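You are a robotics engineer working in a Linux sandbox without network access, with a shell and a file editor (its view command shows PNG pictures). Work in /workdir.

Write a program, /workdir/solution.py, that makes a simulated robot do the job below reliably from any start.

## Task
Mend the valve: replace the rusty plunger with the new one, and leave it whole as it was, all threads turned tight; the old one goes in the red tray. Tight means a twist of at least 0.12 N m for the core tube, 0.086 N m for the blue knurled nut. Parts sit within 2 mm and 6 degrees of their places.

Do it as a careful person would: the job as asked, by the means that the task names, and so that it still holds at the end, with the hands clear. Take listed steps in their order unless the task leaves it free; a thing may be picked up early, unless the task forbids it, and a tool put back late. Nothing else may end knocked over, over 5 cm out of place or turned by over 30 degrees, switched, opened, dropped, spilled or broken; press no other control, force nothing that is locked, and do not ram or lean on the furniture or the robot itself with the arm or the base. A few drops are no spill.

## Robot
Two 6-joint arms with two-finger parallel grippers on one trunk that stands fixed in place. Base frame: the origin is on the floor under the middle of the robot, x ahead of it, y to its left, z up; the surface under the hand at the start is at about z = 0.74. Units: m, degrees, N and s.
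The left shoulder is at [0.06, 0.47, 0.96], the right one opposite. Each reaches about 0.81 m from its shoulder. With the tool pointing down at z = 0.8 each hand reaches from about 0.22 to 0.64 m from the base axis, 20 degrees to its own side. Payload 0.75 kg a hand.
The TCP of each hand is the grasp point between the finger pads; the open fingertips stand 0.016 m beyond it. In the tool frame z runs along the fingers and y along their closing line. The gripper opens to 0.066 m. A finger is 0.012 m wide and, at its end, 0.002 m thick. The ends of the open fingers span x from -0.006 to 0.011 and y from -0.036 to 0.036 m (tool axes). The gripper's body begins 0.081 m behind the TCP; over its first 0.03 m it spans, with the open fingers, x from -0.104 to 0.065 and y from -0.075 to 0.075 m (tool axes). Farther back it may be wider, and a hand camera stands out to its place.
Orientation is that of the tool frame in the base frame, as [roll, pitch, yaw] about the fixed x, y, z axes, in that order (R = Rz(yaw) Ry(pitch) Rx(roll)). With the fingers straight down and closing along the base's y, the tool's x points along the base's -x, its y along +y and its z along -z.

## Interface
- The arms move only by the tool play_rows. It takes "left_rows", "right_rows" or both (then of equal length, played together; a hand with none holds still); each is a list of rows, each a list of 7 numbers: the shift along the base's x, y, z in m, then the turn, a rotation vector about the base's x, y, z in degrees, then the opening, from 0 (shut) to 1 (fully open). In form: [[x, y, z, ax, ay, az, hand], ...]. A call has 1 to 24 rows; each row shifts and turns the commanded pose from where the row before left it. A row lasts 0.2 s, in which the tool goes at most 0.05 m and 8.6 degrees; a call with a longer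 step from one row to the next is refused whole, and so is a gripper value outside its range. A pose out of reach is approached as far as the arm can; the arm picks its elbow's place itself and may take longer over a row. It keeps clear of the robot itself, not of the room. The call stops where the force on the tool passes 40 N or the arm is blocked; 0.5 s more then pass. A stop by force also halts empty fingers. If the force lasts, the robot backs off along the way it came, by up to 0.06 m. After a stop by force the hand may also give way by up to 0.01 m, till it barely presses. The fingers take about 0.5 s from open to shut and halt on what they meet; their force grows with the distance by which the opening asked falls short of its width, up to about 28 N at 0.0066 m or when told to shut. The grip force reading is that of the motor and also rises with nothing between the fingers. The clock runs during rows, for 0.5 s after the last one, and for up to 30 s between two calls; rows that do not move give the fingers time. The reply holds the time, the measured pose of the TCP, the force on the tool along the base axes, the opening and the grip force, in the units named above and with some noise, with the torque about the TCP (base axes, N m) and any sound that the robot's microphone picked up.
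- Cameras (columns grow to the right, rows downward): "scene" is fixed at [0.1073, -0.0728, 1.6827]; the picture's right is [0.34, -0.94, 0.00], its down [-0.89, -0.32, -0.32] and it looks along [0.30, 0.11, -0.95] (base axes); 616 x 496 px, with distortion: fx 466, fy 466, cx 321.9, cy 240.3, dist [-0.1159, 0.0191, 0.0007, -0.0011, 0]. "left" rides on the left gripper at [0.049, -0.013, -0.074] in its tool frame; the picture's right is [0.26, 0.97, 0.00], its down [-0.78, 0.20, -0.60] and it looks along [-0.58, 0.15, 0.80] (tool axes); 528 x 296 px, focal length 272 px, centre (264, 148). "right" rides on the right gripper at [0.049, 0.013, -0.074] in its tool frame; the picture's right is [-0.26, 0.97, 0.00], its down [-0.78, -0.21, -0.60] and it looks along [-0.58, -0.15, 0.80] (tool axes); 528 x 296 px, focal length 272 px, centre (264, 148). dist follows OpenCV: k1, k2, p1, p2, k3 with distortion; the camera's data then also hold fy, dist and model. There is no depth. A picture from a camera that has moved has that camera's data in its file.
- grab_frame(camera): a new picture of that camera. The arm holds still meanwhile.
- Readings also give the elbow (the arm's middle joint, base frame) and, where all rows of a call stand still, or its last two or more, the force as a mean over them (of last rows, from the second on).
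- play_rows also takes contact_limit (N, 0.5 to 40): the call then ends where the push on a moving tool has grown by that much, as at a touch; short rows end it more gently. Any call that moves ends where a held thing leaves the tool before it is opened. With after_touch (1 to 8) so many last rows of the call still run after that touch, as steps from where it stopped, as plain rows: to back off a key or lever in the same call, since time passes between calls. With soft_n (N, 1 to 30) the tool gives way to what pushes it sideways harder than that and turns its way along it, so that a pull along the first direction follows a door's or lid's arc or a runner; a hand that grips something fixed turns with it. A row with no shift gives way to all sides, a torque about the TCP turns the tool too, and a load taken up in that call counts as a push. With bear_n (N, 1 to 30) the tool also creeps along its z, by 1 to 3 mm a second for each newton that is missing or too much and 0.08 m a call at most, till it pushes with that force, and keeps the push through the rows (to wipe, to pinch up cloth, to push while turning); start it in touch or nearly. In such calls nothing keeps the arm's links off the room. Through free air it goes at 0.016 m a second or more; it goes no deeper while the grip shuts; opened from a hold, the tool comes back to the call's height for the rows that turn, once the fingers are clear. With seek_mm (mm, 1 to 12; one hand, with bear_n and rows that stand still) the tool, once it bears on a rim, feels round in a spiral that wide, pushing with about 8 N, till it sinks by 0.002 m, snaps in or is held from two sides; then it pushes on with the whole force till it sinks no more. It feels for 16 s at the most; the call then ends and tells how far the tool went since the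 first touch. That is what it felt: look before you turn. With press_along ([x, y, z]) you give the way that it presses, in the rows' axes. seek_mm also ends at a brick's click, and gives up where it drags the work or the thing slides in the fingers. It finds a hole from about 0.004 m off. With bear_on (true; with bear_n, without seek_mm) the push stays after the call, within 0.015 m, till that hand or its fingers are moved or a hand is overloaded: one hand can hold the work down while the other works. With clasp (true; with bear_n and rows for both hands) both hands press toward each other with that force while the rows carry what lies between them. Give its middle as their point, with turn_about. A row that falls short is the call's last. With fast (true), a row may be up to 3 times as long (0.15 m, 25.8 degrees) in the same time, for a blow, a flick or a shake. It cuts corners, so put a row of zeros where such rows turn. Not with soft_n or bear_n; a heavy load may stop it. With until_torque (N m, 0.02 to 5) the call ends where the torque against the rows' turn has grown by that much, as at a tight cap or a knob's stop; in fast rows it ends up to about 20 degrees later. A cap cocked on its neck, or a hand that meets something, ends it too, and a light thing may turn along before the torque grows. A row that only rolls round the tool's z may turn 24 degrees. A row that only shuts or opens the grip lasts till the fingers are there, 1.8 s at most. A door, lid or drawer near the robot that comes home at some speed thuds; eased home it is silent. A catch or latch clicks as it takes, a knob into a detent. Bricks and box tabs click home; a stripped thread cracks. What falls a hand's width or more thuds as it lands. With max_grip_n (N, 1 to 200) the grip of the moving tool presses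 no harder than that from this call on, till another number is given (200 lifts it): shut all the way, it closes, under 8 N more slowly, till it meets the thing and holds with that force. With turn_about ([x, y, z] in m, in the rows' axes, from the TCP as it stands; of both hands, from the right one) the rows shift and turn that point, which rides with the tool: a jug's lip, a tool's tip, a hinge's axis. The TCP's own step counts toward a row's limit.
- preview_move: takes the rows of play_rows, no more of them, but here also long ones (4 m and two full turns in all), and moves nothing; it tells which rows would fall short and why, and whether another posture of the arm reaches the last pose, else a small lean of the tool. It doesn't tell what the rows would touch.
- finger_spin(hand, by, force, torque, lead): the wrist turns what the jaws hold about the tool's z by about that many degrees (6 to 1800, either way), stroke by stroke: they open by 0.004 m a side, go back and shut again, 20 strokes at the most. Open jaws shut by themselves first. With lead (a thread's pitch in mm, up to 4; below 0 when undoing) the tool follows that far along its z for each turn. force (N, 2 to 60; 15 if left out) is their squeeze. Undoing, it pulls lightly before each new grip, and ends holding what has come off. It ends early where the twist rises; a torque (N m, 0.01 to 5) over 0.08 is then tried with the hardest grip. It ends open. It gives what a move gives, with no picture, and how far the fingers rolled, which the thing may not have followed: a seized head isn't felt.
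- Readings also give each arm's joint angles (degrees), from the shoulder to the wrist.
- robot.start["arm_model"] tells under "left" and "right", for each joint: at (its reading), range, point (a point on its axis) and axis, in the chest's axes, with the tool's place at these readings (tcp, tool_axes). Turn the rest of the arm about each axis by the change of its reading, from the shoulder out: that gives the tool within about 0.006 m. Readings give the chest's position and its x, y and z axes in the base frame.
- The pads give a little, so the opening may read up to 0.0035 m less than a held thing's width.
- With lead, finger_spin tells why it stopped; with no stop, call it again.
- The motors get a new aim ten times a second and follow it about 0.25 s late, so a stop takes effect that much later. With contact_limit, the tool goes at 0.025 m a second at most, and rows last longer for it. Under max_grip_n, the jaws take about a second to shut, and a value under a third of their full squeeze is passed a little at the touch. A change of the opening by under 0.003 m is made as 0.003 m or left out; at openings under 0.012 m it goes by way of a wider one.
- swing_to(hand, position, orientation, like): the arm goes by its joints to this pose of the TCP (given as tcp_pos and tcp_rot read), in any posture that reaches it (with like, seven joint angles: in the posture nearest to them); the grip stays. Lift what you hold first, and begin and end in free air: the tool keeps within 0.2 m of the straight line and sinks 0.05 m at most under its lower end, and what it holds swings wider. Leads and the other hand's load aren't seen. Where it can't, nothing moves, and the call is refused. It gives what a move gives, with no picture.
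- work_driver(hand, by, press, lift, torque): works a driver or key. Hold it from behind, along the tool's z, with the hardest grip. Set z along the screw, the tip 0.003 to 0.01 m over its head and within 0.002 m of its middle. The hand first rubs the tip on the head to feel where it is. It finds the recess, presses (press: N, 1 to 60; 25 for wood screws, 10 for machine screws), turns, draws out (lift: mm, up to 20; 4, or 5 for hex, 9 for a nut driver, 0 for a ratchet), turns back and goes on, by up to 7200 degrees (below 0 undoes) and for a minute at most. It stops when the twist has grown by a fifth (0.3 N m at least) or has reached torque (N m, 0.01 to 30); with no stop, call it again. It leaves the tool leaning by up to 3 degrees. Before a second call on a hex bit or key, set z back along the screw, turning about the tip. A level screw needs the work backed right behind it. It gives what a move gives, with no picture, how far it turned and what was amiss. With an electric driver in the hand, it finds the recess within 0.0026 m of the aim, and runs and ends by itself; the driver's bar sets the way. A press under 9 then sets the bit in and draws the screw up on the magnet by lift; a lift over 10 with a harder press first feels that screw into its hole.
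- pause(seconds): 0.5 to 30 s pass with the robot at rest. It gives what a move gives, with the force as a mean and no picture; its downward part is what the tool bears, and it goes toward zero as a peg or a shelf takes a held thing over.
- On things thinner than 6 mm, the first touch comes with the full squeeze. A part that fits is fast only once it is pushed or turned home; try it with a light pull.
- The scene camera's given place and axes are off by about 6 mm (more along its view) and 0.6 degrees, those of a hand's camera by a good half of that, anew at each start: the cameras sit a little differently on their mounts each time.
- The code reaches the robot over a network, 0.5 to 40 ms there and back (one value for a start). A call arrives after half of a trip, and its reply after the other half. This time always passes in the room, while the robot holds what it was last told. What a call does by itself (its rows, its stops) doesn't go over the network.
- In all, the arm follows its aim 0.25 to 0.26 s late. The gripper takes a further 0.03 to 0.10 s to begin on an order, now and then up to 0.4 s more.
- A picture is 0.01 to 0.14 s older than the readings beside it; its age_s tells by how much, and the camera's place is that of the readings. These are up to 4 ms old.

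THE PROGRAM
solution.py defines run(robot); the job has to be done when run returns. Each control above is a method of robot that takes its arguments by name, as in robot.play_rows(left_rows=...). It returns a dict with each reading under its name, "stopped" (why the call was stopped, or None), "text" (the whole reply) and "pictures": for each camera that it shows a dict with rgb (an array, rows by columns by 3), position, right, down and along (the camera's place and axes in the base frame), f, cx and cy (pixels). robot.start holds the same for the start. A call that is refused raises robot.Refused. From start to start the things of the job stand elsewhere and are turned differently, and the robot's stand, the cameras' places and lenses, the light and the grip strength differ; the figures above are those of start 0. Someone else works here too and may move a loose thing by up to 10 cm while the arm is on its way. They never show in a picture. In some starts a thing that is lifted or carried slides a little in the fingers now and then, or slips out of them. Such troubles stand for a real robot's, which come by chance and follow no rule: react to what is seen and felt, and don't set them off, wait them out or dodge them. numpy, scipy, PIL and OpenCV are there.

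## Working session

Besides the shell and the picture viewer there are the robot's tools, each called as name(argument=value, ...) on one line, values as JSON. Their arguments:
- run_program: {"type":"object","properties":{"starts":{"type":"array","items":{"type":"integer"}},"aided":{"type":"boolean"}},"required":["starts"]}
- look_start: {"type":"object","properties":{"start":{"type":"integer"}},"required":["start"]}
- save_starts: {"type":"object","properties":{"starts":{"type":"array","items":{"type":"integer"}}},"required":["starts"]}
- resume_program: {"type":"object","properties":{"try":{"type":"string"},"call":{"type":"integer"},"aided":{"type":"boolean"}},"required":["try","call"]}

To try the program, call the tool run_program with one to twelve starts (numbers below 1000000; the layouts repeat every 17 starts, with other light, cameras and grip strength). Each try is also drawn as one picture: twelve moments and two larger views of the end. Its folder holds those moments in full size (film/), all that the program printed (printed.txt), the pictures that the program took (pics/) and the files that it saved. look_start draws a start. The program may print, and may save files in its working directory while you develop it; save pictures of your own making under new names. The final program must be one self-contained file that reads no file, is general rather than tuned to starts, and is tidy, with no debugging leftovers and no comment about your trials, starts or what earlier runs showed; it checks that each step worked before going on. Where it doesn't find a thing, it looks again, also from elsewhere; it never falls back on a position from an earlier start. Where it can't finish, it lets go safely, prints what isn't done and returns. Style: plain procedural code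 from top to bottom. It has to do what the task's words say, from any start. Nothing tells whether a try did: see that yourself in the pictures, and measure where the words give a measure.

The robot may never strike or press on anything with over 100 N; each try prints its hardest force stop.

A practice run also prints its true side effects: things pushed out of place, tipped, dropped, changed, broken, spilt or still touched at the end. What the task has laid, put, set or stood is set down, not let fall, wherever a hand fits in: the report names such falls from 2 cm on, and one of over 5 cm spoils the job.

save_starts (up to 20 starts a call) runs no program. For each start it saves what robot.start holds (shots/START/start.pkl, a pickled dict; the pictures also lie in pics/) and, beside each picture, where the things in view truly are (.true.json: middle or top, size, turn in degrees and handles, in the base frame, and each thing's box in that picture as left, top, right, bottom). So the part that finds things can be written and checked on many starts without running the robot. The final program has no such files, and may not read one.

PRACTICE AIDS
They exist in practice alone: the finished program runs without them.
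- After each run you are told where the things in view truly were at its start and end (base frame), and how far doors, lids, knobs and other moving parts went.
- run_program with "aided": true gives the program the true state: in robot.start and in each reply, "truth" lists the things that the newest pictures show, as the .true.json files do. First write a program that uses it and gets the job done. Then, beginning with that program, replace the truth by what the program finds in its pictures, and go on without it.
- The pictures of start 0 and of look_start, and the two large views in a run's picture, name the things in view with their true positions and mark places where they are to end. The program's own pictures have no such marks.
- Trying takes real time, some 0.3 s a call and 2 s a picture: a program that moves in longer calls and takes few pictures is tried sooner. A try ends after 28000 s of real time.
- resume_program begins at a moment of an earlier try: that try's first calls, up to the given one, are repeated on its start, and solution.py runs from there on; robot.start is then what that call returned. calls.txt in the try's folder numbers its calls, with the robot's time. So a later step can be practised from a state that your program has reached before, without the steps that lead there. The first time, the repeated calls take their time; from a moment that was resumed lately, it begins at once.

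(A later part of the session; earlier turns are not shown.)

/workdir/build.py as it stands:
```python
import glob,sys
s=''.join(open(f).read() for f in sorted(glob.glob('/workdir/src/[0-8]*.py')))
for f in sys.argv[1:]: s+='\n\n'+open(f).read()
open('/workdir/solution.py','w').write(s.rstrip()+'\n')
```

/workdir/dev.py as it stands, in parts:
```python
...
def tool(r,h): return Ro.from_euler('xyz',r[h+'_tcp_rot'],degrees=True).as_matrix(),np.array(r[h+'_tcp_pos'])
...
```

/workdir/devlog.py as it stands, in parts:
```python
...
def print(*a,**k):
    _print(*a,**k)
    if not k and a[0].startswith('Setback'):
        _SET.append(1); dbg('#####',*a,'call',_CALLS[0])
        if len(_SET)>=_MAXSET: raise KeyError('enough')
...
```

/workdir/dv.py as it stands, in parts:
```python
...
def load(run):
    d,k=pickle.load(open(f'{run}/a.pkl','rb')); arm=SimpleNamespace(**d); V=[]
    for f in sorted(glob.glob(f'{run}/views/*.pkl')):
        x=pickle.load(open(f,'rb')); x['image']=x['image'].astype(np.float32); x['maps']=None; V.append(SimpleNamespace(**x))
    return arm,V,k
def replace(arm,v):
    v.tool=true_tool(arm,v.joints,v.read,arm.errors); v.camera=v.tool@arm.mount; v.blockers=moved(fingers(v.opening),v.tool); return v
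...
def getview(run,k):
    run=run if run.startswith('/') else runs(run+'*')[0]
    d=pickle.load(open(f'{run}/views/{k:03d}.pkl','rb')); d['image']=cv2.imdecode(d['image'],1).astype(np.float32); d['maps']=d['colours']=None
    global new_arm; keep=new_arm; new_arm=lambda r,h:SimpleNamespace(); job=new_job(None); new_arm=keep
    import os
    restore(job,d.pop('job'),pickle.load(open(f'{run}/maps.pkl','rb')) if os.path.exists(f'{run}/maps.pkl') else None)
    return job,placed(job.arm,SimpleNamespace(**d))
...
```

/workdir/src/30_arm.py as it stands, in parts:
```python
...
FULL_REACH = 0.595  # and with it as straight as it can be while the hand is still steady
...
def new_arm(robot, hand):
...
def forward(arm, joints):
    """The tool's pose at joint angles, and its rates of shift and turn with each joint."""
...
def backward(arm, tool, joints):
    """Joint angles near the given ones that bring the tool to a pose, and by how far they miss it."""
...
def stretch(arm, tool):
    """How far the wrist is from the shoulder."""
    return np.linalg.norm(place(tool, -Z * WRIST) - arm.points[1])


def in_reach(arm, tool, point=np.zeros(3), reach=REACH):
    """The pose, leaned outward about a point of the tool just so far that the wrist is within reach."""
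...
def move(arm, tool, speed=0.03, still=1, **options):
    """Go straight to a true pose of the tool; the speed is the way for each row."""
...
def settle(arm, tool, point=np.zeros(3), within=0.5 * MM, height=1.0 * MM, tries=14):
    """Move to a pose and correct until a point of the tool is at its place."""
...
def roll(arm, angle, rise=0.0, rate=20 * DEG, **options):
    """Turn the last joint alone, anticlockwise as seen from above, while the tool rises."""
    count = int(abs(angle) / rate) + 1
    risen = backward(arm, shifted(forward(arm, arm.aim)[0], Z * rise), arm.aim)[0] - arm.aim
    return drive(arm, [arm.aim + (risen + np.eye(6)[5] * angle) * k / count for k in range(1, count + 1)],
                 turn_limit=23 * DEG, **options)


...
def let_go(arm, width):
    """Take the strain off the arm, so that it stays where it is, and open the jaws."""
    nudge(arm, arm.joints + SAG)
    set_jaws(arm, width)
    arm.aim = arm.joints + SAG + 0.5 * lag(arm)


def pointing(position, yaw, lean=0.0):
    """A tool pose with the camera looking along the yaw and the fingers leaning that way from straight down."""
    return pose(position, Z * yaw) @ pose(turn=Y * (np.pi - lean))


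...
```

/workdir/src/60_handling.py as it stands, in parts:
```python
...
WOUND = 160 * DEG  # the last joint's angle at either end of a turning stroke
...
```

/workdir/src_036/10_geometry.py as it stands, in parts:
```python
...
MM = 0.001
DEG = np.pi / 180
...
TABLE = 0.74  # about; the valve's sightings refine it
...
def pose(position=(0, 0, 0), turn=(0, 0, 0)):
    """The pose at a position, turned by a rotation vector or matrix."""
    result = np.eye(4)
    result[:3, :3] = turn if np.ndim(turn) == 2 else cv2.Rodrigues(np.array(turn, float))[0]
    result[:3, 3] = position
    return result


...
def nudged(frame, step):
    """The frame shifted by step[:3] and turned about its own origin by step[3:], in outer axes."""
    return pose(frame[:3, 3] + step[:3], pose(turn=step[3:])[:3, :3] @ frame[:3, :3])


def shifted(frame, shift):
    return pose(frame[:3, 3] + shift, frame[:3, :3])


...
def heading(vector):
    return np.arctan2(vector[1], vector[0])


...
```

```bash
cd /workdir; sed -n '/> refit nut call 1359/,/> in_valve nut call 1469/p' runs/037_start9/dev.txt | cut -c1-140 | sed 's/^ *//'
```

```text
> refit nut call 1359
> tighten nut call 1359
> grip_thread nut 2.793 call 1359
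.  1766.2 [412.3  -2.6 904.8] tilt [ 1.2 -3.1] q6 142 F [2.0, -3.2, -1.5] Tz -0.03 op 0.0559 0.1  stops so far: 1, the hardest at 
.  1767.8 [415.1  -5.6 906.6] tilt [ 2.7 -3.5] q6 161 F [-3.1, 3.9, -0.9] Tz -0.05 op 0.0559 0.0  stops so far: 1, the hardest at 
.  1768.7 [413.6  -6.1 899.3] tilt [ 2.6 -3.4] q6 161 F [6.0, -5.5, -0.1] Tz -0.03 op 0.0559 0.0  stops so far: 1, the hardest at 
.  1769.9 [413.5  -6.3 897.5] tilt [ 2.5 -3.4] q6 162 F [7.6, -8.7, 0.4] Tz -0.04 op 0.0438 0.1  stops so far: 1, the hardest at 4
> lower <[412.5  -5.6 871.6] z[   3   -4 -100] y-73> call 1363
.  1771.0 [410.7  -5.5 889.2] tilt [ 2.2 -2.9] q6 161 F [8.1, -10.7, -0.1] Tz -0.07 op 0.0438 0.1  stops so far: 1, the hardest 
.  1772.2 [412.   -5.9 886.8] tilt [ 2.6 -3.1] q6 161 F [5.7, -6.7, -0.7] Tz -0.06 op 0.0438 0.1  stops so far: 1, the hardest a
.  1773.3 [411.5  -5.2 881. ] tilt [ 2.3 -2.5] q6 161 F [-5.5, 9.0, -0.3] Tz -0.09 op 0.0438 0.0  stops so far: 1, the hardest a
< lower 0.009389
.  1774.3 [411.5  -5.9 881. ] tilt [ 2.3 -2.8] q6 161 F [1.7, -1.8, 1.6] Tz 0.05 op 0.0438 0.1  stops so far: 1, the hardest at 40
look 89 call 1368
= valve 0.73 n151 [ 0.2 -0.2  0.1 -0.1  0.  -0.1]
.  1775.3 [412.3  -7.  875.2] tilt [ 2.  -2.5] q6 160 F [-8.0, 8.8, -0.3] Tz 0.07 op 0.0438 0.1  stops so far: 1, the hardest at
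.  1776.3 [411.9  -6.4 867.6] tilt [ 1.8 -2.4] q6 160 F [-1.6, 2.3, 1.8] Tz 0.04 op 0.0438 0.0  stops so far: 1, the hardest at 
.  1777.2 [412.9  -6.3 867.7] tilt [ 1.4 -2.2] q6 160 F [4.9, -6.4, 2.3] Tz 0.01 op 0.0438 0.9  stops so far: 1, the hardest at 
.  1778.2 [413.7  -6.2 872.9] tilt [ 1.6 -2.2] q6 160 F [-0.9, 1.2, -0.8] Tz 0.03 op 0.0438 0.1  stops so far: 1, the hardest at
.  1779.3 [413.6  -5.9 872.9] tilt [ 1.6 -2.2] q6 160 F [-4.4, 6.7, -1.4] Tz -0.01 op 0.0438 0.0  stops so far: 1, the hardest a
.  1780.5 [413.3  -5.7 870.7] tilt [ 1.5 -2. ] q6 160 F [-3.4, 5.1, -1.0] Tz -0.06 op 0.0438 0.0  stops so far: 1, the hardest a
.  1781.7 [414.2  -6.6 876. ] tilt [ 1.8 -2.3] q6 160 F [-1.0, 0.3, 0.3] Tz -0.06 op 0.0438 0.0  stops so far: 1, the hardest at
.  1782.6 [415.   -7.7 872.8] tilt [ 1.9 -2.6] q6 160 F [3.7, -4.8, -0.1] Tz -0.02 op 0.0438 0.0  stops so far: 1, the hardest a
.  1783.5 [412.4  -3.9 867.8] tilt [ 1.2 -1.6] q6 161 F [3.6, -4.5, -0.1] Tz -0.07 op 0.0438 0.0  stops so far: 1, the hardest a
.  1784.5 [412.2  -4.9 873.6] tilt [ 1.2 -1.8] q6 161 F [-3.4, 4.0, -1.6] Tz -0.01 op 0.0438 0.1  stops so far: 1, the hardest a
.  1785.7 [412.3  -3.7 872.2] tilt [ 1.1 -1.5] q6 161 F [-1.0, 2.8, -0.4] Tz -0.09 op 0.0438 0.3  stops so far: 1, the hardest a
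.  1786.8 [412.4  -6.  871.7] tilt [ 1.3 -2.1] q6 160 F [-0.5, 1.7, -0.8] Tz -0.03 op 0.0438 0.1  stops so far: 1, the hardest a
= settle <[412.7  -5.6 871.7] z[   3   -4 -100] y-74> -> True
.  1788.0 [412.   -6.1 871.8] tilt [ 1.2 -2.1] q6 160 F [-3.8, 6.1, 0.4] Tz 0.02 op 0.0264 33.2  stops so far: 1, the hardest at
.  1788.9 [412.   -6.1 871.8] tilt [ 1.2 -2.1] q6 160 F [-3.5, 5.1, 0.3] Tz 0.05 op 0.0264 32.7  stops so far: 1, the hardest at
= shut_on nut 0.028 -> True
< grip_thread <[412.7  -5.6 852.7] z[  0   0 100] y-61>
> stroke_in nut False call 1382
.  1790.3 [411.3  -5.8 871.4] tilt [ 0.9 -2.2] q6 106 F [4.3, -5.5, 1.9] Tz 0.08 op 0.0264 32.1  stops so far: 1, the hardest at 4
.  1791.2 [411.1  -5.9 871.4] tilt [ 0.7 -2. ] q6 99 F [-6.7, 9.6, 0.1] Tz 0.1 op 0.0264 33.1  stops so far: 1, the hardest at 40 
.  1792.2 [411.1  -5.8 871.4] tilt [ 0.6 -1.9] q6 92 F [-2.9, 3.6, -0.6] Tz 0.1 op 0.0264 33.4  stops so far: 1, the hardest at 40
.  1793.1 [411.   -5.7 871.3] tilt [ 0.6 -1.9] q6 85 F [-4.8, 6.1, 0.5] Tz 0.07 op 0.0264 33.3  stops so far: 1, the hardest at 40
.  1794.1 [411.   -5.6 871.2] tilt [ 0.6 -1.9] q6 78 F [2.4, -3.4, 2.1] Tz 0.11 op 0.0264 33.1  stops so far: 1, the hardest at 40
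.  1795.0 [410.8  -5.4 871.3] tilt [ 0.5 -1.8] q6 71 F [-5.4, 8.0, -0.5] Tz 0.09 op 0.0264 33.3  stops so far: 1, the hardest at 4
.  1796.0 [410.8  -5.5 871.4] tilt [ 0.4 -1.8] q6 64 F [-3.1, 4.2, 0.6] Tz 0.07 op 0.0264 32.6  stops so far: 1, the hardest at 40
.  1797.0 [410.7  -5.4 871.4] tilt [ 0.5 -1.8] q6 57 F [-5.6, 8.9, 0.7] Tz 0.05 op 0.0264 33.3  stops so far: 1, the hardest at 40
.  1797.9 [410.7  -5.2 871.3] tilt [ 0.4 -1.7] q6 50 F [-3.0, 3.5, 0.2] Tz 0.07 op 0.0264 33.3  stops so far: 1, the hardest at 40
.  1798.8 [410.7  -5.1 871.3] tilt [ 0.4 -1.7] q6 43 F [-5.9, 7.4, -0.2] Tz 0.09 op 0.0264 33.4  stops so far: 1, the hardest at 4
.  1799.8 [410.8  -4.9 871.3] tilt [ 0.4 -1.7] q6 36 F [-3.6, 3.9, 0.7] Tz 0.05 op 0.0262 33.1  stops so far: 1, the hardest at 40
.  1800.8 [410.9  -4.8 871.3] tilt [ 0.3 -1.6] q6 29 F [-3.8, 5.5, -0.4] Tz 0.08 op 0.0264 33.3  stops so far: 1, the hardest at 4
.  1801.7 [410.9  -4.7 871.3] tilt [ 0.2 -1.4] q6 22 F [-8.2, 11.2, -0.3] Tz 0.09 op 0.0262 32.8  stops so far: 1, the hardest at 
.  1802.7 [411.   -4.5 871.3] tilt [ 0.2 -1.4] q6 15 F [-2.4, 2.3, 0.5] Tz 0.07 op 0.0262 33.0  stops so far: 1, the hardest at 40
.  1803.6 [411.2  -4.5 871.3] tilt [ 0.2 -1.3] q6 8 F [2.0, -2.5, 1.9] Tz 0.07 op 0.0262 32.9  stops so far: 1, the hardest at 40 
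.  1804.6 [411.2  -4.5 871.4] tilt [ 0.2 -1.2] q6 1 F [4.7, -5.3, 4.4] Tz 0.06 op 0.0262 32.7  stops so far: 1, the hardest at 40 
.  1805.5 [411.2  -4.4 871.5] tilt [ 0.2 -1.1] q6 -6 F [0.9, -0.8, -0.6] Tz 0.1 op 0.0262 33.0  stops so far: 1, the hardest at 40
.  1806.6 [411.4  -4.3 871.4] tilt [ 0.3 -1.1] q6 -13 F [-3.0, 3.9, 0.5] Tz 0.05 op 0.0262 32.6  stops so far: 1, the hardest at 4
.  1807.5 [411.6  -4.3 871.3] tilt [ 0.3 -1.2] q6 -20 F [4.5, -6.6, 3.4] Tz 0.09 op 0.0262 33.7  stops so far: 1, the hardest at 4
.  1808.5 [411.6  -4.2 871.4] tilt [ 0.2 -1. ] q6 -27 F [1.1, 0.3, 0.2] Tz 0.07 op 0.0262 32.3  stops so far: 1, the hardest at 40
.  1809.4 [412.1  -4.2 871.1] tilt [ 0.3 -1.1] q6 -34 F [0.4, -0.3, 2.0] Tz 0.09 op 0.0262 32.8  stops so far: 1, the hardest at 4
.  1810.4 [412.1  -4.1 871.1] tilt [ 0.4 -0.9] q6 -41 F [-1.0, 1.4, -0.3] Tz 0.05 op 0.0262 32.8  stops so far: 1, the hardest at 
.  1811.3 [412.3  -4.2 871. ] tilt [ 0.4 -1. ] q6 -48 F [3.2, -3.7, 1.9] Tz 0.1 op 0.0262 32.9  stops so far: 1, the hardest at 40
.  1812.3 [412.4  -4.2 870.9] tilt [ 0.7 -1.3] q6 -55 F [5.7, -7.8, 3.6] Tz 0.08 op 0.0262 32.9  stops so far: 1, the hardest at 4
.  1813.2 [412.4  -4.2 871. ] tilt [ 0.7 -1.3] q6 -62 F [-0.5, 1.6, -0.7] Tz 0.08 op 0.0262 32.9  stops so far: 1, the hardest at 
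.  1814.2 [412.5  -4.2 871. ] tilt [ 0.7 -1.3] q6 -69 F [-3.3, 4.0, 0.5] Tz 0.08 op 0.0262 33.2  stops so far: 1, the hardest at 4
.  1815.2 [412.6  -4.4 871. ] tilt [ 0.9 -1.2] q6 -76 F [-4.0, 6.1, -0.6] Tz 0.11 op 0.0262 33.0  stops so far: 1, the hardest at 
.  1816.1 [412.7  -4.5 870.9] tilt [ 0.9 -1.2] q6 -83 F [4.9, -5.4, 1.4] Tz 0.06 op 0.0262 33.1  stops so far: 1, the hardest at 4
.  1817.0 [412.8  -4.6 870.9] tilt [ 0.9 -1.3] q6 -90 F [1.9, -2.0, -0.2] Tz 0.08 op 0.0262 32.9  stops so far: 1, the hardest at 
.  1818.0 [412.9  -4.8 870.9] tilt [ 1.  -1.2] q6 -97 F [4.1, -4.4, 0.9] Tz 0.08 op 0.0262 32.6  stops so far: 1, the hardest at 4
.  1819.0 [413.   -4.9 870.9] tilt [ 1.  -1.3] q6 -104 F [2.2, -2.1, 1.0] Tz 0.07 op 0.0262 32.6  stops so far: 1, the hardest at 
.  1819.9 [413.1  -5.  870.6] tilt [ 1.  -1.3] q6 -111 F [4.0, -5.7, 0.8] Tz 0.11 op 0.0262 32.9  stops so far: 1, the hardest at 
.  1820.9 [413.2  -5.  870.6] tilt [ 1.1 -1.3] q6 -118 F [1.9, -2.8, 0.3] Tz 0.04 op 0.0262 32.6  stops so far: 1, the hardest at 
.  1821.8 [413.2  -5.1 870.6] tilt [ 1.2 -1.5] q6 -125 F [4.3, -4.7, 1.8] Tz 0.08 op 0.0262 33.3  stops so far: 1, the hardest at 
.  1822.8 [413.1  -5.3 870.6] tilt [ 1.3 -1.7] q6 -132 F [3.4, -4.2, 0.2] Tz 0.06 op 0.0262 33.3  stops so far: 1, the hardest at 
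.  1823.7 [413.1  -5.4 870.6] tilt [ 1.4 -1.7] q6 -139 F [5.9, -7.9, 4.9] Tz 0.08 op 0.0262 33.3  stops so far: 1, the hardest at 
.  1824.7 [413.1  -5.7 870.5] tilt [ 1.4 -1.7] q6 -146 F [5.9, -7.7, 3.9] Tz 0.07 op 0.0262 33.0  stops so far: 1, the hardest at 
.  1825.6 [412.9  -5.7 870.6] tilt [ 1.4 -1.8] q6 -153 F [-3.5, 3.1, 0.0] Tz 0.06 op 0.0262 32.9  stops so far: 1, the hardest at 
.  1826.6 [413.   -5.9 870.5] tilt [ 1.5 -1.8] q6 -160 F [6.3, -7.9, 2.9] Tz 0.06 op 0.0262 32.7  stops so far: 1, the hardest at 
.  1827.7 [413.   -6.  870.5] tilt [ 1.4 -1.6] q6 -159 F [2.5, -3.6, 4.2] Tz 0.02 op 0.0262 33.4  stops so far: 1, the hardest at 40
.  1828.9 [414.3  -6.8 870.6] tilt [ 1.8 -1.9] q6 -159 F [2.8, -3.5, -0.4] Tz 0.06 op 0.044 0.0  stops so far: 1, the hardest at 40 
> grip_thread nut 2.793 call 1423
.  1832.8 [413.2  -6.4 862.7] tilt [ 1.4 -1.4] q6 160 F [6.4, -10.1, 0.7] Tz -0.07 op 0.0442 0.5  stops so far: 1, the hardest at 
look 90 call 1425
= valve 0.60 n177 [ 0.1 -0.4  0.1  0.   0.  -0. ]
.  1833.9 [413.7  -7.2 868.1] tilt [ 2.  -2.2] q6 160 F [7.9, -10.5, 0.0] Tz -0.05 op 0.044 0.0  stops so far: 1, the hardest at
.  1835.1 [413.8  -7.5 872.6] tilt [ 1.9 -2.3] q6 159 F [-0.3, -0.4, -3.2] Tz -0.06 op 0.044 0.1  stops so far: 1, the hardest a
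.  1836.2 [413.3  -7.2 871.5] tilt [ 1.9 -2.2] q6 159 F [-0.4, -0.2, -1.3] Tz -0.05 op 0.044 0.1  stops so far: 1, the hardest a
.  1837.4 [414.   -7.9 869. ] tilt [ 2.1 -2.6] q6 159 F [7.7, -10.4, -0.2] Tz -0.04 op 0.044 0.0  stops so far: 1, the hardest a
.  1838.6 [413.4  -7.2 871.9] tilt [ 2.1 -2.5] q6 159 F [0.4, -1.4, -1.6] Tz -0.07 op 0.044 0.0  stops so far: 1, the hardest at
.  1839.7 [413.4  -6.9 868.2] tilt [ 2.1 -2.4] q6 159 F [3.2, -5.4, -1.3] Tz -0.09 op 0.044 0.0  stops so far: 1, the hardest at
.  1840.9 [414.3  -7.9 876.3] tilt [ 2.2 -2.6] q6 159 F [-3.2, 4.9, -1.1] Tz -0.06 op 0.044 0.0  stops so far: 1, the hardest at
.  1841.8 [412.2  -6.4 872.5] tilt [ 1.7 -2.3] q6 160 F [3.1, -2.8, 1.7] Tz -0.05 op 0.044 0.0  stops so far: 1, the hardest at 
.  1843.0 [411.2  -4.7 863.3] tilt [ 1.4 -1.8] q6 160 F [3.3, -5.3, 1.0] Tz -0.03 op 0.044 0.0  stops so far: 1, the hardest at 
.  1843.9 [410.2  -2.6 868.4] tilt [ 0.9 -1.2] q6 160 F [-4.3, 4.3, -1.0] Tz 0.02 op 0.044 0.2  stops so far: 1, the hardest at 
.  1844.9 [412.7  -7.  873.7] tilt [ 1.7 -2.4] q6 160 F [-4.6, 6.1, -0.5] Tz 0.05 op 0.044 0.1  stops so far: 1, the hardest at 
.  1845.8 [411.8  -5.7 865.6] tilt [ 1.3 -1.9] q6 160 F [0.3, -0.1, 1.1] Tz 0.01 op 0.044 0.1  stops so far: 1, the hardest at 4
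.  1846.8 [411.6  -5.5 872.3] tilt [ 1.2 -1.9] q6 160 F [-6.7, 8.6, -0.3] Tz 0.05 op 0.044 0.0  stops so far: 1, the hardest at 
.  1847.9 [412.3  -5.6 867.7] tilt [ 1.3 -1.9] q6 159 F [3.2, -4.2, 0.1] Tz -0.07 op 0.044 0.0  stops so far: 1, the hardest at 
= settle <[412.6  -5.9 870.4] z[   3   -4 -100] y-75> -> False
.  1849.6 [412.1  -6.1 868.2] tilt [ 1.4 -2.1] q6 159 F [-4.9, 5.7, 1.0] Tz -0.03 op 0.0268 32.6  stops so far: 1, the hardest a
.  1850.5 [412.1  -6.1 868.2] tilt [ 1.4 -2.1] q6 159 F [-4.4, 5.9, 1.4] Tz -0.05 op 0.0268 33.0  stops so far: 1, the hardest a
= shut_on nut 0.028 -> True
< grip_thread <[412.6  -5.9 851.4] z[  0   0 100] y-61>
> stroke_in nut False call 1441
.  1851.5 [412.   -6.2 868.2] tilt [ 1.3 -2.1] q6 153 F [6.1, -9.5, 5.3] Tz 0.09 op 0.0268 33.0  stops so far: 1, the hardest at 4
.  1852.4 [411.8  -6.1 868.2] tilt [ 1.2 -2.1] q6 146 F [1.4, -2.4, 0.8] Tz 0.15 op 0.0268 32.6  stops so far: 1, the hardest at 4
.  1853.4 [411.7  -6.1 868.1] tilt [ 1.1 -2.3] q6 139 F [1.9, -3.9, 2.0] Tz 0.19 op 0.0268 33.4  stops so far: 1, the hardest at 4
.  1854.4 [411.7  -6.1 868.1] tilt [ 1.  -2.3] q6 137 F [-0.6, 0.0, 0.8] Tz 0.17 op 0.0268 33.2  stops so far: 1, the hardest at 4
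.  1855.4 [411.6  -6.1 868.1] tilt [ 1.  -2.2] q6 135 F [0.5, -1.0, -0.4] Tz 0.2 op 0.0268 32.9  stops so far: 1, the hardest at 4
.  1856.3 [411.6  -6.1 868.2] tilt [ 0.9 -2.2] q6 133 F [-6.3, 6.5, -0.2] Tz 0.16 op 0.0268 32.8  stops so far: 1, the hardest at 
.  1857.3 [411.6  -6.1 868.2] tilt [ 0.8 -2. ] q6 131 F [-4.8, 5.5, 0.5] Tz 0.2 op 0.0268 32.9  stops so far: 1, the hardest at 40
.  1858.2 [411.6  -6.1 868.2] tilt [ 0.8 -2.1] q6 129 F [-5.7, 5.2, -0.6] Tz 0.24 op 0.0268 33.5  stops so far: 1, the hardest at 
.  1859.2 [411.6  -6.1 868.1] tilt [ 0.8 -2.1] q6 127 F [5.5, -7.9, 6.0] Tz 0.22 op 0.0268 33.3  stops so far: 1, the hardest at 4
.  1860.2 [411.6  -6.2 868.1] tilt [ 0.8 -2.1] q6 125 F [4.4, -6.2, 6.2] Tz 0.16 op 0.0268 32.8  stops so far: 1, the hardest at 4
.  1861.2 [411.6  -6.1 868.2] tilt [ 0.9 -2.1] q6 123 F [5.7, -8.4, 5.2] Tz 0.34 op 0.0268 32.8  stops so far: 1, the hardest at 4
.  1862.1 [411.4  -5.9 868. ] tilt [ 0.7 -2. ] q6 121 F [-0.6, 1.1, 1.4] Tz 0.15 op 0.0268 32.9  stops so far: 1, the hardest at 4
.  1863.1 [411.2  -6.  868. ] tilt [ 0.8 -2.1] q6 115 F [1.0, -2.8, 3.0] Tz 0.3 op 0.0268 33.8  stops so far: 1, the hardest at 40
.  1864.0 [411.1  -6.1 868. ] tilt [ 1.  -2.2] q6 113 F [4.3, -8.3, 5.8] Tz 0.27 op 0.0268 33.3  stops so far: 1, the hardest at 4
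< stroke_in 0.8165
.  1865.2 [410.9  -6.4 868.1] tilt [ 1.  -2.3] q6 112 F [5.4, -6.7, 5.5] Tz -0.26 op 0.0268 33.1  stops so far: 1, the hardest at 40
.  1866.3 [410.8  -6.  868.6] tilt [ 0.8 -2.1] q6 112 F [-5.1, 7.3, -1.1] Tz -0.12 op 0.044 0.0  stops so far: 1, the hardest at 40 
> grip_thread nut 2.793 call 1457
.  1867.7 [412.1  -6.2 866.9] tilt [ 1.1 -2.3] q6 160 F [2.4, -3.5, 0.7] Tz -0.03 op 0.044 0.0  stops so far: 1, the hardest at 40
look 91 call 1459
= valve 0.58 n157 [ 0.1 -0.3 -0.   0.  -0.   0. ]
.  1868.8 [413.3  -7.3 873.6] tilt [ 1.4 -2.6] q6 160 F [1.2, -0.3, -0.3] Tz -0.04 op 0.044 0.0  stops so far: 1, the hardest at
.  1869.7 [413.   -7.3 869.3] tilt [ 1.4 -2.6] q6 160 F [3.2, -5.1, 1.3] Tz -0.06 op 0.044 0.1  stops so far: 1, the hardest at 
.  1870.8 [411.8  -4.8 867.6] tilt [ 1.  -1.9] q6 160 F [-2.7, 4.0, -1.2] Tz -0.05 op 0.044 0.0  stops so far: 1, the hardest at
.  1872.0 [412.7  -5.5 871. ] tilt [ 1.3 -2.1] q6 160 F [5.4, -5.6, 0.8] Tz -0.04 op 0.044 0.0  stops so far: 1, the hardest at 
= settle <[412.5  -5.9 870.1] z[   3   -4 -100] y-75> -> True
.  1873.1 [411.7  -5.8 871. ] tilt [ 1.  -1.9] q6 160 F [-6.0, 8.4, -0.1] Tz 0.03 op 0.0262 32.6  stops so far: 1, the hardest a
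.  1874.1 [411.7  -5.8 871. ] tilt [ 1.  -1.9] q6 160 F [-5.5, 7.5, 0.2] Tz -0.02 op 0.0262 32.4  stops so far: 1, the hardest a
= shut_on nut 0.028 -> True
< grip_thread <[412.5  -5.9 851.1] z[  0   0 100] y-61>
> stroke_in nut True call 1465
.  1875.0 [411.9  -5.9 870.9] tilt [ 1.2 -2.2] q6 159 F [5.6, -8.3, 3.7] Tz 0.31 op 0.0262 33.4  stops so far: 1, the hardest at 4
.  1876.0 [411.7  -5.7 870.9] tilt [ 1.2 -2.1] q6 157 F [-4.3, 5.0, -0.1] Tz 0.27 op 0.0262 32.7  stops so far: 1, the hardest at 
< stroke_in 0.04988
.  1877.1 [411.7  -4.7 871.1] tilt [ 1.  -1.7] q6 156 F [-6.1, 9.0, 0.4] Tz -0.3 op 0.0262 32.9  stops so far: 1, the hardest at 40 
.  1878.3 [411.8  -5.1 867.4] tilt [ 1.  -1.7] q6 157 F [4.1, -5.8, 0.5] Tz -0.06 op 0.044 0.1  stops so far: 1, the hardest at 40 N
> in_valve nut call 1469
```

```bash
cd /workdir; cat > t36.py <<'E'
from dv import *
import re
for run in sorted(glob.glob('runs/03[67]*')):
    out=[]
    for f in sorted(glob.glob(run+'/views/*.pkl')):
        d=pickle.load(open(f,'rb'))
        if d['stack'] and d['stack'][-1]=='grip_thread':
            out.append(np.degrees(d['joints'][2])); err=d['job']['arm']['errors']; valve=d['job']['valve']; lim=d['job']['arm']['limits']
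    txt=open(run+'/dev.txt').read()
    if out: print(run,'elbow %.1f..%.1f'%(min(out),max(out)),'err',np.degrees(err),valve[:3,3]*1e3,'settle fails',len(re.findall('settle.*False',txt)),'of',len(re.findall('= settle',txt)))
print(np.degrees(lim))
E
python t36.py
```

```text
runs/036_start0 elbow 64.4..73.1 err [ 0.    0.17 -0.73  4.27 -0.46  1.77] [422.08  92.81 739.42] settle fails 0 of 11
runs/036_start10 elbow 78.0..85.7 err [-0.    0.41 -0.95  1.93  0.53  1.03] [423.86 149.18 740.78] settle fails 0 of 22
runs/036_start11 elbow 63.2..70.4 err [ 0.    0.53 -0.7  -1.74 -1.85 -0.98] [388.66  58.56 738.68] settle fails 1 of 11
runs/036_start12 elbow 95.8..101.5 err [ 0.    0.29 -0.48  0.53 -0.7  -3.28] [428.6  253.49 739.67] settle fails 1 of 22
runs/036_start13 elbow 88.9..95.5 err [ 0.    0.1  -0.51  1.66 -1.47 -1.46] [379.46 150.51 740.6 ] settle fails 0 of 22
runs/036_start15 elbow 89.2..95.6 err [-0.    0.3  -0.65 -0.38 -0.49  0.7 ] [380.62 155.05 741.58] settle fails 0 of 22
runs/036_start16 elbow 93.8..98.8 err [-0.    0.12 -0.53  0.77  0.15  3.82] [368.57 161.41 740.15] settle fails 0 of 11
runs/036_start2 elbow 99.2..105.2 err [ 0.    0.14 -0.45  1.57 -1.    1.98] [377.99 200.28 739.38] settle fails 2 of 23
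runs/036_start4 elbow 87.6..94.6 err [ 0.    0.05 -0.32  0.12 -0.59 -2.74] [428.02 204.39 740.63] settle fails 0 of 23
runs/036_start6 elbow 62.6..72.6 err [-0.   -0.13 -0.    3.29 -1.3  -0.55] [423.73  95.61 739.9 ] settle fails 4 of 23
runs/036_start8 elbow 90.2..96.8 err [ 0.    0.12 -0.39 -1.47  0.55 -2.9 ] [378.09 157.88 740.72] settle fails 0 of 24
runs/036_start9 elbow 29.7..36.4 err [ 0.   -0.16  0.41  3.63  0.54 -1.26] [412.28  -5.26 737.61] settle fails 2 of 7
runs/037_start0 elbow 63.6..72.4 err [ 0.    0.17 -0.82  4.27 -0.36  2.05] [422.11  92.83 739.97] settle fails 2 of 30
runs/037_start11 elbow 64.1..70.6 err [ 0.    0.41 -0.8  -1.72 -1.67 -1.09] [388.52  58.47 740.22] settle fails 3 of 30
runs/037_start12 elbow 96.2..101.6 err [-0.    0.24 -0.47  0.56 -0.65 -3.4 ] [428.51 253.43 740.11] settle fails 1 of 31
runs/037_start16 elbow 94.2..99.0 err [-0.    0.31 -0.94  0.76  0.38  3.86] [369.54 160.43 740.81] settle fails 3 of 23
runs/037_start18 elbow 90.5..95.8 err [-0.    0.28 -0.69  0.29 -0.53 -1.33] [380.16 153.59 740.85] settle fails 0 of 12
runs/037_start22 elbow 95.3..100.4 err [-0.    0.21 -0.29  0.73  3.05  0.64] [357.17 160.27 739.87] settle fails 0 of 31
runs/037_start24 elbow 66.3..73.3 err [-0.    0.04 -0.07  0.27  1.38 -1.19] [369.22  54.2  739.2 ] settle fails 2 of 31
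runs/037_start26 elbow 26.5..37.0 err [ 0.   -0.29  0.01  3.53  1.12 -0.92] [412.15  -4.5  741.  ] settle fails 12 of 32
runs/037_start27 elbow 79.9..85.3 err [ 0.    0.33 -0.73  1.94  0.53  0.69] [422.85 149.35 740.12] settle fails 0 of 12
runs/037_start29 elbow 96.4..100.7 err [-0.    0.36 -0.83  0.48 -0.42 -3.66] [429.91 252.85 740.82] settle fails 1 of 30
runs/037_start50 elbow 94.1..98.4 err [ 0.    0.34 -0.94  0.83  0.41  3.45] [369.5  159.99 740.38] settle fails 0 of 30
runs/037_start9 elbow 27.0..38.4 err [ 0.   -0.04  0.09  3.62  0.74 -1.27] [412.47  -5.57 738.11] settle fails 28 of 94
[[-175.  175.]
 [-104.   70.]
 [   2.  178.]
 [-175.  175.]
 [-105.  126.]
 [-175.  175.]]
```

```bash
cd /workdir; ls runs/037_start9; sed -n '285,290p' runs/037_start9/calls.txt | cut -c1-400; cat > t37.py <<'E'
from dv import *
job,v=getview('037_start9',31)
arm=job.arm
for q in (10,15,20,25,30,35,40,45,50):
    j=v.joints.copy(); j[2]=q*DEG
    print(q, round(stretch(arm,forward(arm,j)[0]),4))
E
python t37.py
```

```text
calls.txt
dev.txt
film
film.png
maps.pkl
pics
printed.txt
solution.py
truth.pkl
views
285 439.3 s play_rows
286 443.0 s play_rows
287 444.2 s play_rows
288 445.4 s play_rows
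289 449.3 s play_rows
290 451.3 s play_rows
10 0.6058
15 0.6055
20 0.6041
25 0.6015
30 0.5977
35 0.5929
40 0.5869
45 0.5798
50 0.5715
```

```bash
cd /workdir; cat > x7.py <<'E'
np.set_printoptions(suppress=True,precision=2,linewidth=200)
class Rec:
    def __init__(s,robot): s.r=robot; s.start=robot.start; s.Refused=robot.Refused; s.cmd=None
    def play_rows(s,**k):
        r=s.r.play_rows(**k)
        for row in k.get('left_rows',[]):
            s.cmd=nudged(s.cmd,np.r_[row[:3],np.radians(row[3:6])])
        return r
    def grab_frame(s,**k): return s.r.grab_frame(**k)
def run(robot):
    rec=Rec(robot); arm=new_arm(rec,'left'); rec.cmd=arm.read.copy()
    move(new_arm(robot, "right"), pointing([0.3, -0.33, TABLE + 0.32], 0))
    def show(w):
        ex=backward(arm,rec.cmd,arm.joints)
        print('%-10s'%w,arm.tool[:3,3]*1e3,'q4 %.1f'%(arm.joints[2]/DEG),'belief',(arm.aim-arm.joints)/DEG,'exact',(ex[0]-arm.joints)/DEG,'%.4f'%ex[1],arm.reply['left_contact_force'])
    show('start')
    def at(p,w): return in_reach(arm,pointing(p,heading(np.array(p)-arm.points[1])+w),reach=FULL_REACH)
    for p in ([.38,.15,.95],[.38,.15,.87],[.42,.05,.87],[.412,-.005,.92],[.412,-.005,.87]):
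        move(arm,at(p,-WOUND)); show('move')
        move(arm,at(p,-WOUND)); show('move')
    for k in range(2):
        settle(arm,at(p,-WOUND)); show('settle')
        roll(arm,WOUND-arm.joints[5]); show('roll')
        let_go(arm,0.04); show('letgo')
        for q in range(4): roll(arm,-80*DEG); show('roll80')
    for p in ([.38,.15,.95],[.3,.3,.95],[.4,.2,.8]):
        move(arm,at(p,0)); show('move')
        move(arm,at(p,0)); show('move')
        for k in range(3): move(arm,shifted(arm.tool,Z*2*MM)); show('up2')
E
python build.py x7.py
```

```text
(no output)
```

run_program(starts=[9], aided=true)

```text
start 9: the program crashed; ended at 38 s after 21 calls; force stops 0; side effects: none; picture: runs/038_start9/film.png
truly, at the start (base frame, m): new plunger middle [0.358, 0.055, 0.763], turned -42.0 degrees; black coil middle [0.425, 0.001, 0.834], turned -90.0 degrees; core tube middle [0.425, 0.005, 0.83], turned -90.0 degrees; blue knurled nut middle [0.425, 0.005, 0.86], turned -90.0 degrees; reject tray top [0.508, -0.123, 0.744], turned 121.0 degrees; plunger holder middle [0.395, -0.185, 0.75], turned -90.0 degrees; red tray middle [0.508, -0.123, 0.752], turned 121.0 degrees; red lead middle [0.333, -0.461, 0.745]; blue lead middle [0.363, -0.473, 0.746]
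truly, at the end (base frame, m): black coil middle [0.421, 0.005, 0.834], turned 170.0 degrees; core tube middle [0.425, 0.005, 0.83], turned -90.0 degrees; blue knurled nut middle [0.425, 0.005, 0.86], turned -75.0 degrees; red tray middle [0.508, -0.123, 0.752], turned 121.0 degrees; plunger holder middle [0.395, -0.185, 0.75], turned -90.0 degrees; valve leaflet middle [0.739, -0.074, 0.873], turned -83.0 degrees; red lead middle [0.333, -0.461, 0.745]; blue lead middle [0.363, -0.473, 0.746]; blue plug middle [0.386, -0.523, 0.747], turned -90.0 degrees; red plug middle [0.386, -0.569, 0.747], turned -90.0 degrees
.57 -3.21 -0.45] 0.0000 [-5.8, 6.2, 0.1]
move       [419.6  48.7 869.8] q4 53.8 belief [-0.31 -0.49 -0.85 -0.12  0.01 -0.24] exact [-0.49 -1.21  2.02  0.57 -3.37 -0.59] 0.0000 [-4.6, 4.5, 0.7]
move       [412.2  -6.3 918.8] q4 32.4 belief [ 0.2  -1.45 -0.1  -0.03 -0.15 -0.12] exact [ 0.02 -3.47  6.15  0.67 -5.59 -0.37] 0.0000 [-5.3, 9.1, -1.2]
move       [411.4  -5.8 910.7] q4 34.5 belief [-0.12 -1.52 -0.3   0.04  0.15 -0.25] exact [-0.3  -4.11  5.61  0.73 -4.98 -0.63] 0.0000 [5.6, -8.3, 0.0]
move       [413.1  -6.4 874.7] q4 34.1 belief [-0.24 -0.28 -1.2  -0.12  0.15 -0.15] exact [-0.41 -2.27  4.36  0.48 -4.6  -0.53] 0.0000 [-2.3, 2.2, -0.4]
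move       [412.6  -5.1 869.7] q4 33.8 belief [-0.04 -0.28 -1.2  -0.12  0.15  0.25] exact [-0.22 -2.25  4.27  0.4  -4.37 -0.1 ] 0.0000 [-6.7, 7.6, 0.3]
settle     [412.2  -4.7 869.5] q4 32.6 belief [-0.03 -0.88 -0.06  0.16 -0.56 -0.36] exact [-0.2  -2.85  5.4   0.69 -5.07 -0.74] 0.0000 [-3.1, 3.7, 3.5]
roll       [413.9  -3.5 868.4] q4 33.5 belief [ 0.19 -0.54 -0.94  0.1   0.19  0.5 ] exact [-0.17 -1.66  2.86  1.18 -2.93 -0.1 ] 0.0000 [0.1, 0.0, 0.9]
letgo      [418.2   0.2 868.9] q4 33.4 belief [ 0.23 -0.91 -0.58  0.12 -0.11  0.13] exact [ 0.1  -2.02  3.24  1.33 -3.33 -0.34] 0.0000 [-2.5, 5.7, 0.3]
roll80     [416.9  -1.6 868.1] q4 33.9 belief [ 0.05 -0.73 -1.08  0.05  0.45 -0.44] exact [ 0.08  0.83 -2.51  0.74  1.41 -0.65] 0.0000 [0.6, -1.3, -0.1]
roll80     [421.5   2.7 863.7] q4 34.4 belief [ 0.5  -0.89 -1.61  0.54  0.87 -0.32] exact [ 1.1   0.3  -2.31 -0.43  1.26  0.1 ] 0.0000 [6.2, -5.8, 0.8]
roll80     [426.2   6.  864.1] q4 34.5 belief [ 1.04 -0.8  -1.72  0.64  1.05 -0.48] exact [ 1.67 -2.32  2.9  -0.44 -2.82  0.04] 0.0000 [0.0, 5.6, 0.2]
Traceback (most recent call last):
  File "solution.py", line 1759, in run
    for q in range(4): roll(arm,-80*DEG); show('roll80')
                       ~~~~^^^^^^^^^^^^^
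  File "solution.py", line 602, in roll
    return drive(arm, [arm.aim + (risen + np.eye(6)[5] * angle) * k / count for k in range(1, count + 1)],
  File "solution.py", line 472, in drive
    raise Setback(reply["stopped"])
<run_path>.Setback: stopped in row 6 (left hand): the held thing left the tool; the commanded pose is now the measured one
```

```bash
cd /workdir; head -20 runs/038_start9/printed.txt
```

```text
start      [ 368.9  196.4 1010.8] q4 84.5 belief [ 0.   -0.9  -0.65  0.    0.    0.  ] exact [0. 0. 0. 0. 0. 0.] 0.0000 [0.2, -1.0, 0.4]
move       [379.  149.8 948.8] q4 83.7 belief [ 0.26 -0.28 -1.2  -0.07  0.15 -0.19] exact [ 0.02 -0.95  1.51  0.55 -3.25 -0.61] 0.0000 [-4.5, 4.1, -0.9]
move       [380.7 150.  950.8] q4 82.9 belief [ 0.19 -0.32 -0.98  0.12 -0.   -0.25] exact [-0.05 -1.01  1.75  0.73 -3.41 -0.72] 0.0000 [-3.8, 4.8, -0.8]
move       [380.3 150.1 869.9] q4 91.2 belief [ 0.06 -0.28 -0.53  0.12  0.15 -0.25] exact [-0.19 -0.34  1.65  0.96 -2.91 -0.9 ] 0.0000 [1.2, -0.4, 1.4]
move       [378.8 150.2 867.9] q4 90.9 belief [-0.05 -0.52 -1.17 -0.03  0.06 -0.13] exact [-0.29 -0.6   1.03  0.8  -3.01 -0.78] 0.0000 [-0.8, 2.4, -0.5]
move       [417.6  50.7 868.9] q4 55.0 belief [ 0.16 -0.28 -1.2  -0.12  0.15 -0.1 ] exact [-0.02 -0.98  1.62  0.57 -3.21 -0.45] 0.0000 [-5.8, 6.2, 0.1]
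move       [419.6  48.7 869.8] q4 53.8 belief [-0.31 -0.49 -0.85 -0.12  0.01 -0.24] exact [-0.49 -1.21  2.02  0.57 -3.37 -0.59] 0.0000 [-4.6, 4.5, 0.7]
move       [412.2  -6.3 918.8] q4 32.4 belief [ 0.2  -1.45 -0.1  -0.03 -0.15 -0.12] exact [ 0.02 -3.47  6.15  0.67 -5.59 -0.37] 0.0000 [-5.3, 9.1, -1.2]
move       [411.4  -5.8 910.7] q4 34.5 belief [-0.12 -1.52 -0.3   0.04  0.15 -0.25] exact [-0.3  -4.11  5.61  0.73 -4.98 -0.63] 0.0000 [5.6, -8.3, 0.0]
move       [413.1  -6.4 874.7] q4 34.1 belief [-0.24 -0.28 -1.2  -0.12  0.15 -0.15] exact [-0.41 -2.27  4.36  0.48 -4.6  -0.53] 0.0000 [-2.3, 2.2, -0.4]
move       [412.6  -5.1 869.7] q4 33.8 belief [-0.04 -0.28 -1.2  -0.12  0.15  0.25] exact [-0.22 -2.25  4.27  0.4  -4.37 -0.1 ] 0.0000 [-6.7, 7.6, 0.3]
settle     [412.2  -4.7 869.5] q4 32.6 belief [-0.03 -0.88 -0.06  0.16 -0.56 -0.36] exact [-0.2  -2.85  5.4   0.69 -5.07 -0.74] 0.0000 [-3.1, 3.7, 3.5]
roll       [413.9  -3.5 868.4] q4 33.5 belief [ 0.19 -0.54 -0.94  0.1   0.19  0.5 ] exact [-0.17 -1.66  2.86  1.18 -2.93 -0.1 ] 0.0000 [0.1, 0.0, 0.9]
letgo      [418.2   0.2 868.9] q4 33.4 belief [ 0.23 -0.91 -0.58  0.12 -0.11  0.13] exact [ 0.1  -2.02  3.24  1.33 -3.33 -0.34] 0.0000 [-2.5, 5.7, 0.3]
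roll80     [416.9  -1.6 868.1] q4 33.9 belief [ 0.05 -0.73 -1.08  0.05  0.45 -0.44] exact [ 0.08  0.83 -2.51  0.74  1.41 -0.65] 0.0000 [0.6, -1.3, -0.1]
roll80     [421.5   2.7 863.7] q4 34.4 belief [ 0.5  -0.89 -1.61  0.54  0.87 -0.32] exact [ 1.1   0.3  -2.31 -0.43  1.26  0.1 ] 0.0000 [6.2, -5.8, 0.8]
roll80     [426.2   6.  864.1] q4 34.5 belief [ 1.04 -0.8  -1.72  0.64  1.05 -0.48] exact [ 1.67 -2.32  2.9  -0.44 -2.82  0.04] 0.0000 [0.0, 5.6, 0.2]
Traceback (most recent call last):
```

```bash
cd /workdir; python - <<'E'
import pickle,glob
for f in sorted(glob.glob('shots/*/start.pkl'),key=lambda s:int(s.split('/')[1]))[:22]:
    d=pickle.load(open(f,'rb')); print(f,d['left_tcp_pos'],d['left_tcp_rot'],d['left_joint angles'],d['right_tcp_rot'])
E
python - <<'E'
s=open('/workdir/x7.py').read()
s=s.replace("rec.cmd=arm.read.copy()","rec.cmd=pose(forward(arm,arm.aim)[0][:3,3],np.diag([-1.,1,-1]))")
s=s.replace("[.38,.15,.87],[.42,.05,.87],[.412,-.005,.92],[.412,-.005,.87]","[.3,.15,.87],[.3,.0,.87],[.3,-.06,.92],[.3,-.065,.87]")
s=s.replace("[.4,.2,.8]","[.4,.2,.85]")
open('/workdir/x7.py','w').write(s)
E
python build.py x7.py
```

```text
shots/0/start.pkl [0.3952, 0.2779, 1.0563] [179.5, -1.1, 179.9] [29.8, 6.0, 0.0, 83.3, 0.1, 92.0, 29.6] [-179.0, -0.8, -179.7]
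shots/1/start.pkl [0.3177, 0.3471, 1.0545] [179.6, -0.9, 179.8] [25.5, -13.3, 0.0, 105.5, 0.0, 88.9, 25.3] [-178.9, -0.7, -179.6]
shots/2/start.pkl [0.3338, 0.309, 1.1312] [179.4, -0.9, 179.9] [30.5, -5.8, 0.0, 83.0, 0.0, 103.9, 30.4] [-178.9, -0.8, -179.7]
shots/3/start.pkl [0.3065, 0.4182, 1.0896] [179.7, -1.0, 179.9] [11.9, -19.4, 0.0, 104.3, -0.1, 96.1, 11.8] [-178.8, -0.7, -179.6]
shots/4/start.pkl [0.4081, 0.3606, 1.0425] [179.5, -1.1, 179.9] [17.5, 1.9, 0.0, 91.1, -0.1, 88.2, 17.4] [-178.8, -0.8, -179.5]
shots/5/start.pkl [0.3506, 0.3826, 1.1287] [179.7, -1.0, 180.0] [16.7, -8.6, 0.0, 86.5, 0.0, 103.2, 16.7] [-178.9, -0.6, -179.5]
shots/6/start.pkl [0.3605, 0.2107, 1.0109] [179.3, -0.9, 179.7] [40.8, 8.5, 0.0, 88.7, 0.1, 84.0, 40.5] [-179.0, -0.8, -179.7]
shots/7/start.pkl [0.3723, 0.1899, 1.0109] [179.3, -0.8, 179.8] [41.9, 12.8, 0.0, 82.7, 0.0, 85.6, 41.6] [-179.0, -0.7, -179.8]
shots/8/start.pkl [0.359, 0.2604, 1.0449] [179.2, -1.0, 179.7] [35.1, 1.9, 0.0, 90.6, 0.0, 88.8, 34.7] [-178.8, -0.7, -179.6]
shots/9/start.pkl [0.3689, 0.1964, 1.0108] [179.2, -0.8, 179.9] [41.5, 11.4, 0.0, 84.6, -0.1, 85.0, 41.4] [-179.1, -0.8, -179.9]
shots/10/start.pkl [0.4106, 0.4038, 1.0412] [179.8, -1.1, 179.9] [10.6, 0.3, 0.0, 93.3, 0.0, 87.6, 10.5] [-178.8, -0.7, -179.6]
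shots/11/start.pkl [0.2991, 0.1912, 1.1184] [179.0, -0.8, 180.0] [49.4, 3.6, 0.0, 74.4, 0.0, 103.3, 49.3] [-178.9, -0.7, -179.6]
shots/12/start.pkl [0.3559, 0.387, 1.0618] [179.6, -1.0, 179.9] [15.7, -9.1, 0.0, 100.0, -0.1, 90.3, 15.6] [-178.8, -0.6, -179.5]
shots/13/start.pkl [0.4055, 0.4257, 1.0873] [179.9, -1.2, 179.9] [7.3, -1.2, 0.0, 86.2, 0.1, 96.2, 7.2] [-179.0, -0.8, -179.5]
shots/14/start.pkl [0.3453, 0.2357, 1.0443] [179.3, -1.0, 179.7] [39.4, 2.7, 0.0, 89.8, 0.1, 88.7, 39.0] [-178.9, -0.7, -179.7]
shots/15/start.pkl [0.4037, 0.3362, 1.0667] [179.5, -1.1, 179.9] [21.3, 2.6, 0.0, 85.6, 0.0, 93.1, 21.2] [-179.0, -0.8, -179.6]
shots/16/start.pkl [0.3344, 0.2937, 1.1144] [179.4, -0.8, 179.9] [32.8, -4.8, 0.0, 85.2, -0.1, 100.7, 32.6] [-178.8, -0.6, -179.5]
```

run_program(starts=[9], aided=true)

```text
start 9: the program ran to its end; ended at 88 s after 55 calls; force stops 0; side effects: none; picture: runs/039_start9/film.png
truly, at the start (base frame, m): new plunger middle [0.358, 0.055, 0.763], turned -42.0 degrees; black coil middle [0.425, 0.001, 0.834], turned -90.0 degrees; core tube middle [0.425, 0.005, 0.83], turned -90.0 degrees; blue knurled nut middle [0.425, 0.005, 0.86], turned -90.0 degrees; reject tray top [0.508, -0.123, 0.744], turned 121.0 degrees; plunger holder middle [0.395, -0.185, 0.75], turned -90.0 degrees; red tray middle [0.508, -0.123, 0.752], turned 121.0 degrees; red lead middle [0.333, -0.461, 0.745]; blue lead middle [0.363, -0.473, 0.746]
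truly, at the end (base frame, m): new plunger middle [0.358, 0.055, 0.763], turned -42.0 degrees; black coil middle [0.425, 0.001, 0.834], turned -90.0 degrees; core tube middle [0.425, 0.005, 0.83], turned -90.0 degrees; blue knurled nut middle [0.425, 0.005, 0.86], turned -90.0 degrees; reject tray top [0.508, -0.123, 0.744], turned 121.0 degrees; red lead middle [0.333, -0.461, 0.745]; blue lead middle [0.363, -0.473, 0.746]; red tray middle [0.508, -0.123, 0.752], turned 121.0 degrees; plunger holder middle [0.395, -0.185, 0.75], turned -90.0 degrees; blue plug middle [0.386, -0.523, 0.747], turned -90.0 degrees; red plug middle [0.386, -0.569, 0.747], turned -90.0 degrees; valve leaflet middle [0.739, -0.074, 0.873], turned -83.0 degrees
6 -1.78 -0.19  0.55 -0.28] 0.0000 [4.3, -10.8, -1.9]
roll80     [300.7 -64.9 865.6] q4 32.6 belief [ 0.11 -1.08 -1.29  0.26  0.8  -0.59] exact [-0.06 -1.28 -2.33  0.16  1.19 -0.44] 0.0000 [3.2, -8.9, -0.2]
move       [382.5 149.3 953.9] q4 80.8 belief [-0.29 -1.52 -0.1   0.12 -0.15 -0.19] exact [-0.35 -1.52 -0.75  0.09  0.53  0.09] 0.0000 [4.6, -5.1, -0.6]
move       [381.  150.5 950.3] q4 82.9 belief [-0.11 -1.52 -0.1   0.02 -0.15 -0.25] exact [-0.17 -1.59 -0.58 -0.01  0.44 -0.03] 0.0000 [4.3, -4.9, 0.1]
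up2        [380.2 151.3 951.7] q4 82.7 belief [-0.11 -1.52 -0.85  0.02 -0.15 -0.25] exact [-0.17 -1.66 -1.35 -0.01  0.4  -0.13] 0.0000 [0.2, -1.3, -2.4]
up2        [380.6 151.1 957.3] q4 81.9 belief [-0.05 -1.38 -0.63 -0.09 -0.15 -0.17] exact [-0.11 -1.51 -1.14 -0.11  0.15 -0.05] 0.0000 [0.6, -0.9, -2.0]
up2        [381.5 149.8 961.3] q4 81.3 belief [-0.08 -1.38 -0.8  -0.09  0.15 -0.25] exact [-0.15 -1.5  -1.32 -0.11  0.47 -0.18] 0.0000 [0.2, -1.0, -1.6]
move       [301.2 300.4 954.9] q4 120.4 belief [-0.15 -0.75 -0.1   0.   -0.15  0.01] exact [-0.21 -0.99 -0.38 -0.02  0.01  0.09] 0.0000 [3.4, -2.5, 0.5]
move       [300.5 300.6 952.1] q4 120.9 belief [ 0.33 -0.28 -0.37  0.1   0.15  0.25] exact [ 0.35  0.03 -0.64  0.07  0.42  0.42] 0.0000 [0.9, 0.2, 2.6]
up2        [300.5 300.2 953.6] q4 120.6 belief [ 0.26 -0.88 -1.07  0.1   0.15  0.08] exact [ 0.28 -0.57 -1.34  0.07  0.42  0.25] 0.0000 [-0.7, 1.4, -2.8]
up2        [300.5 299.5 956. ] q4 120.4 belief [ 0.23 -1.18 -1.19 -0.01  0.15  0.25] exact [ 0.24 -0.87 -1.46 -0.05  0.65  0.76] 0.0000 [0.6, 0.9, -2.5]
up2        [301.3 299.4 960.6] q4 119.8 belief [ 0.22 -1.31 -0.78  0.12 -0.15 -0.25] exact [ 0.24 -1.01 -1.05  0.08  0.22 -0.5 ] 0.0000 [-0.1, 2.3, -1.8]
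move       [401.6 199.1 848.3] q4 96.8 belief [ 0.33 -0.83 -0.72 -0.01 -0.09  0.23] exact [ 0.38 -0.55 -1.13 -0.06  0.45 -0.02] 0.0000 [-3.7, 2.7, 0.3]
move       [399.9 199.9 847.2] q4 97.0 belief [ 0.33 -1.52 -0.1  -0.12 -0.05  0.25] exact [ 0.4  -1.64 -0.37 -0.25  0.49  0.4 ] 0.0000 [3.8, -3.0, -2.3]
up2        [398.7 201.3 847.8] q4 97.0 belief [ 0.24 -1.52 -0.62  0.12 -0.01 -0.25] exact [ 0.32 -1.72 -0.89  0.08  0.53 -0.67] 0.0000 [0.8, -0.6, -2.3]
up2        [398.5 201.2 850.2] q4 96.9 belief [ 0.25 -1.46 -0.95  0.03  0.08  0.25] exact [ 0.33 -1.65 -1.23 -0.01  0.62  0.79] 0.0000 [0.7, -0.1, -2.2]
up2        [399.1 200.7 853.8] q4 96.5 belief [ 0.21 -1.44 -0.81  0.12 -0.15 -0.25] exact [ 0.28 -1.62 -1.1   0.09  0.33 -0.3 ] 0.0000 [-0.7, 0.3, -3.1]
```

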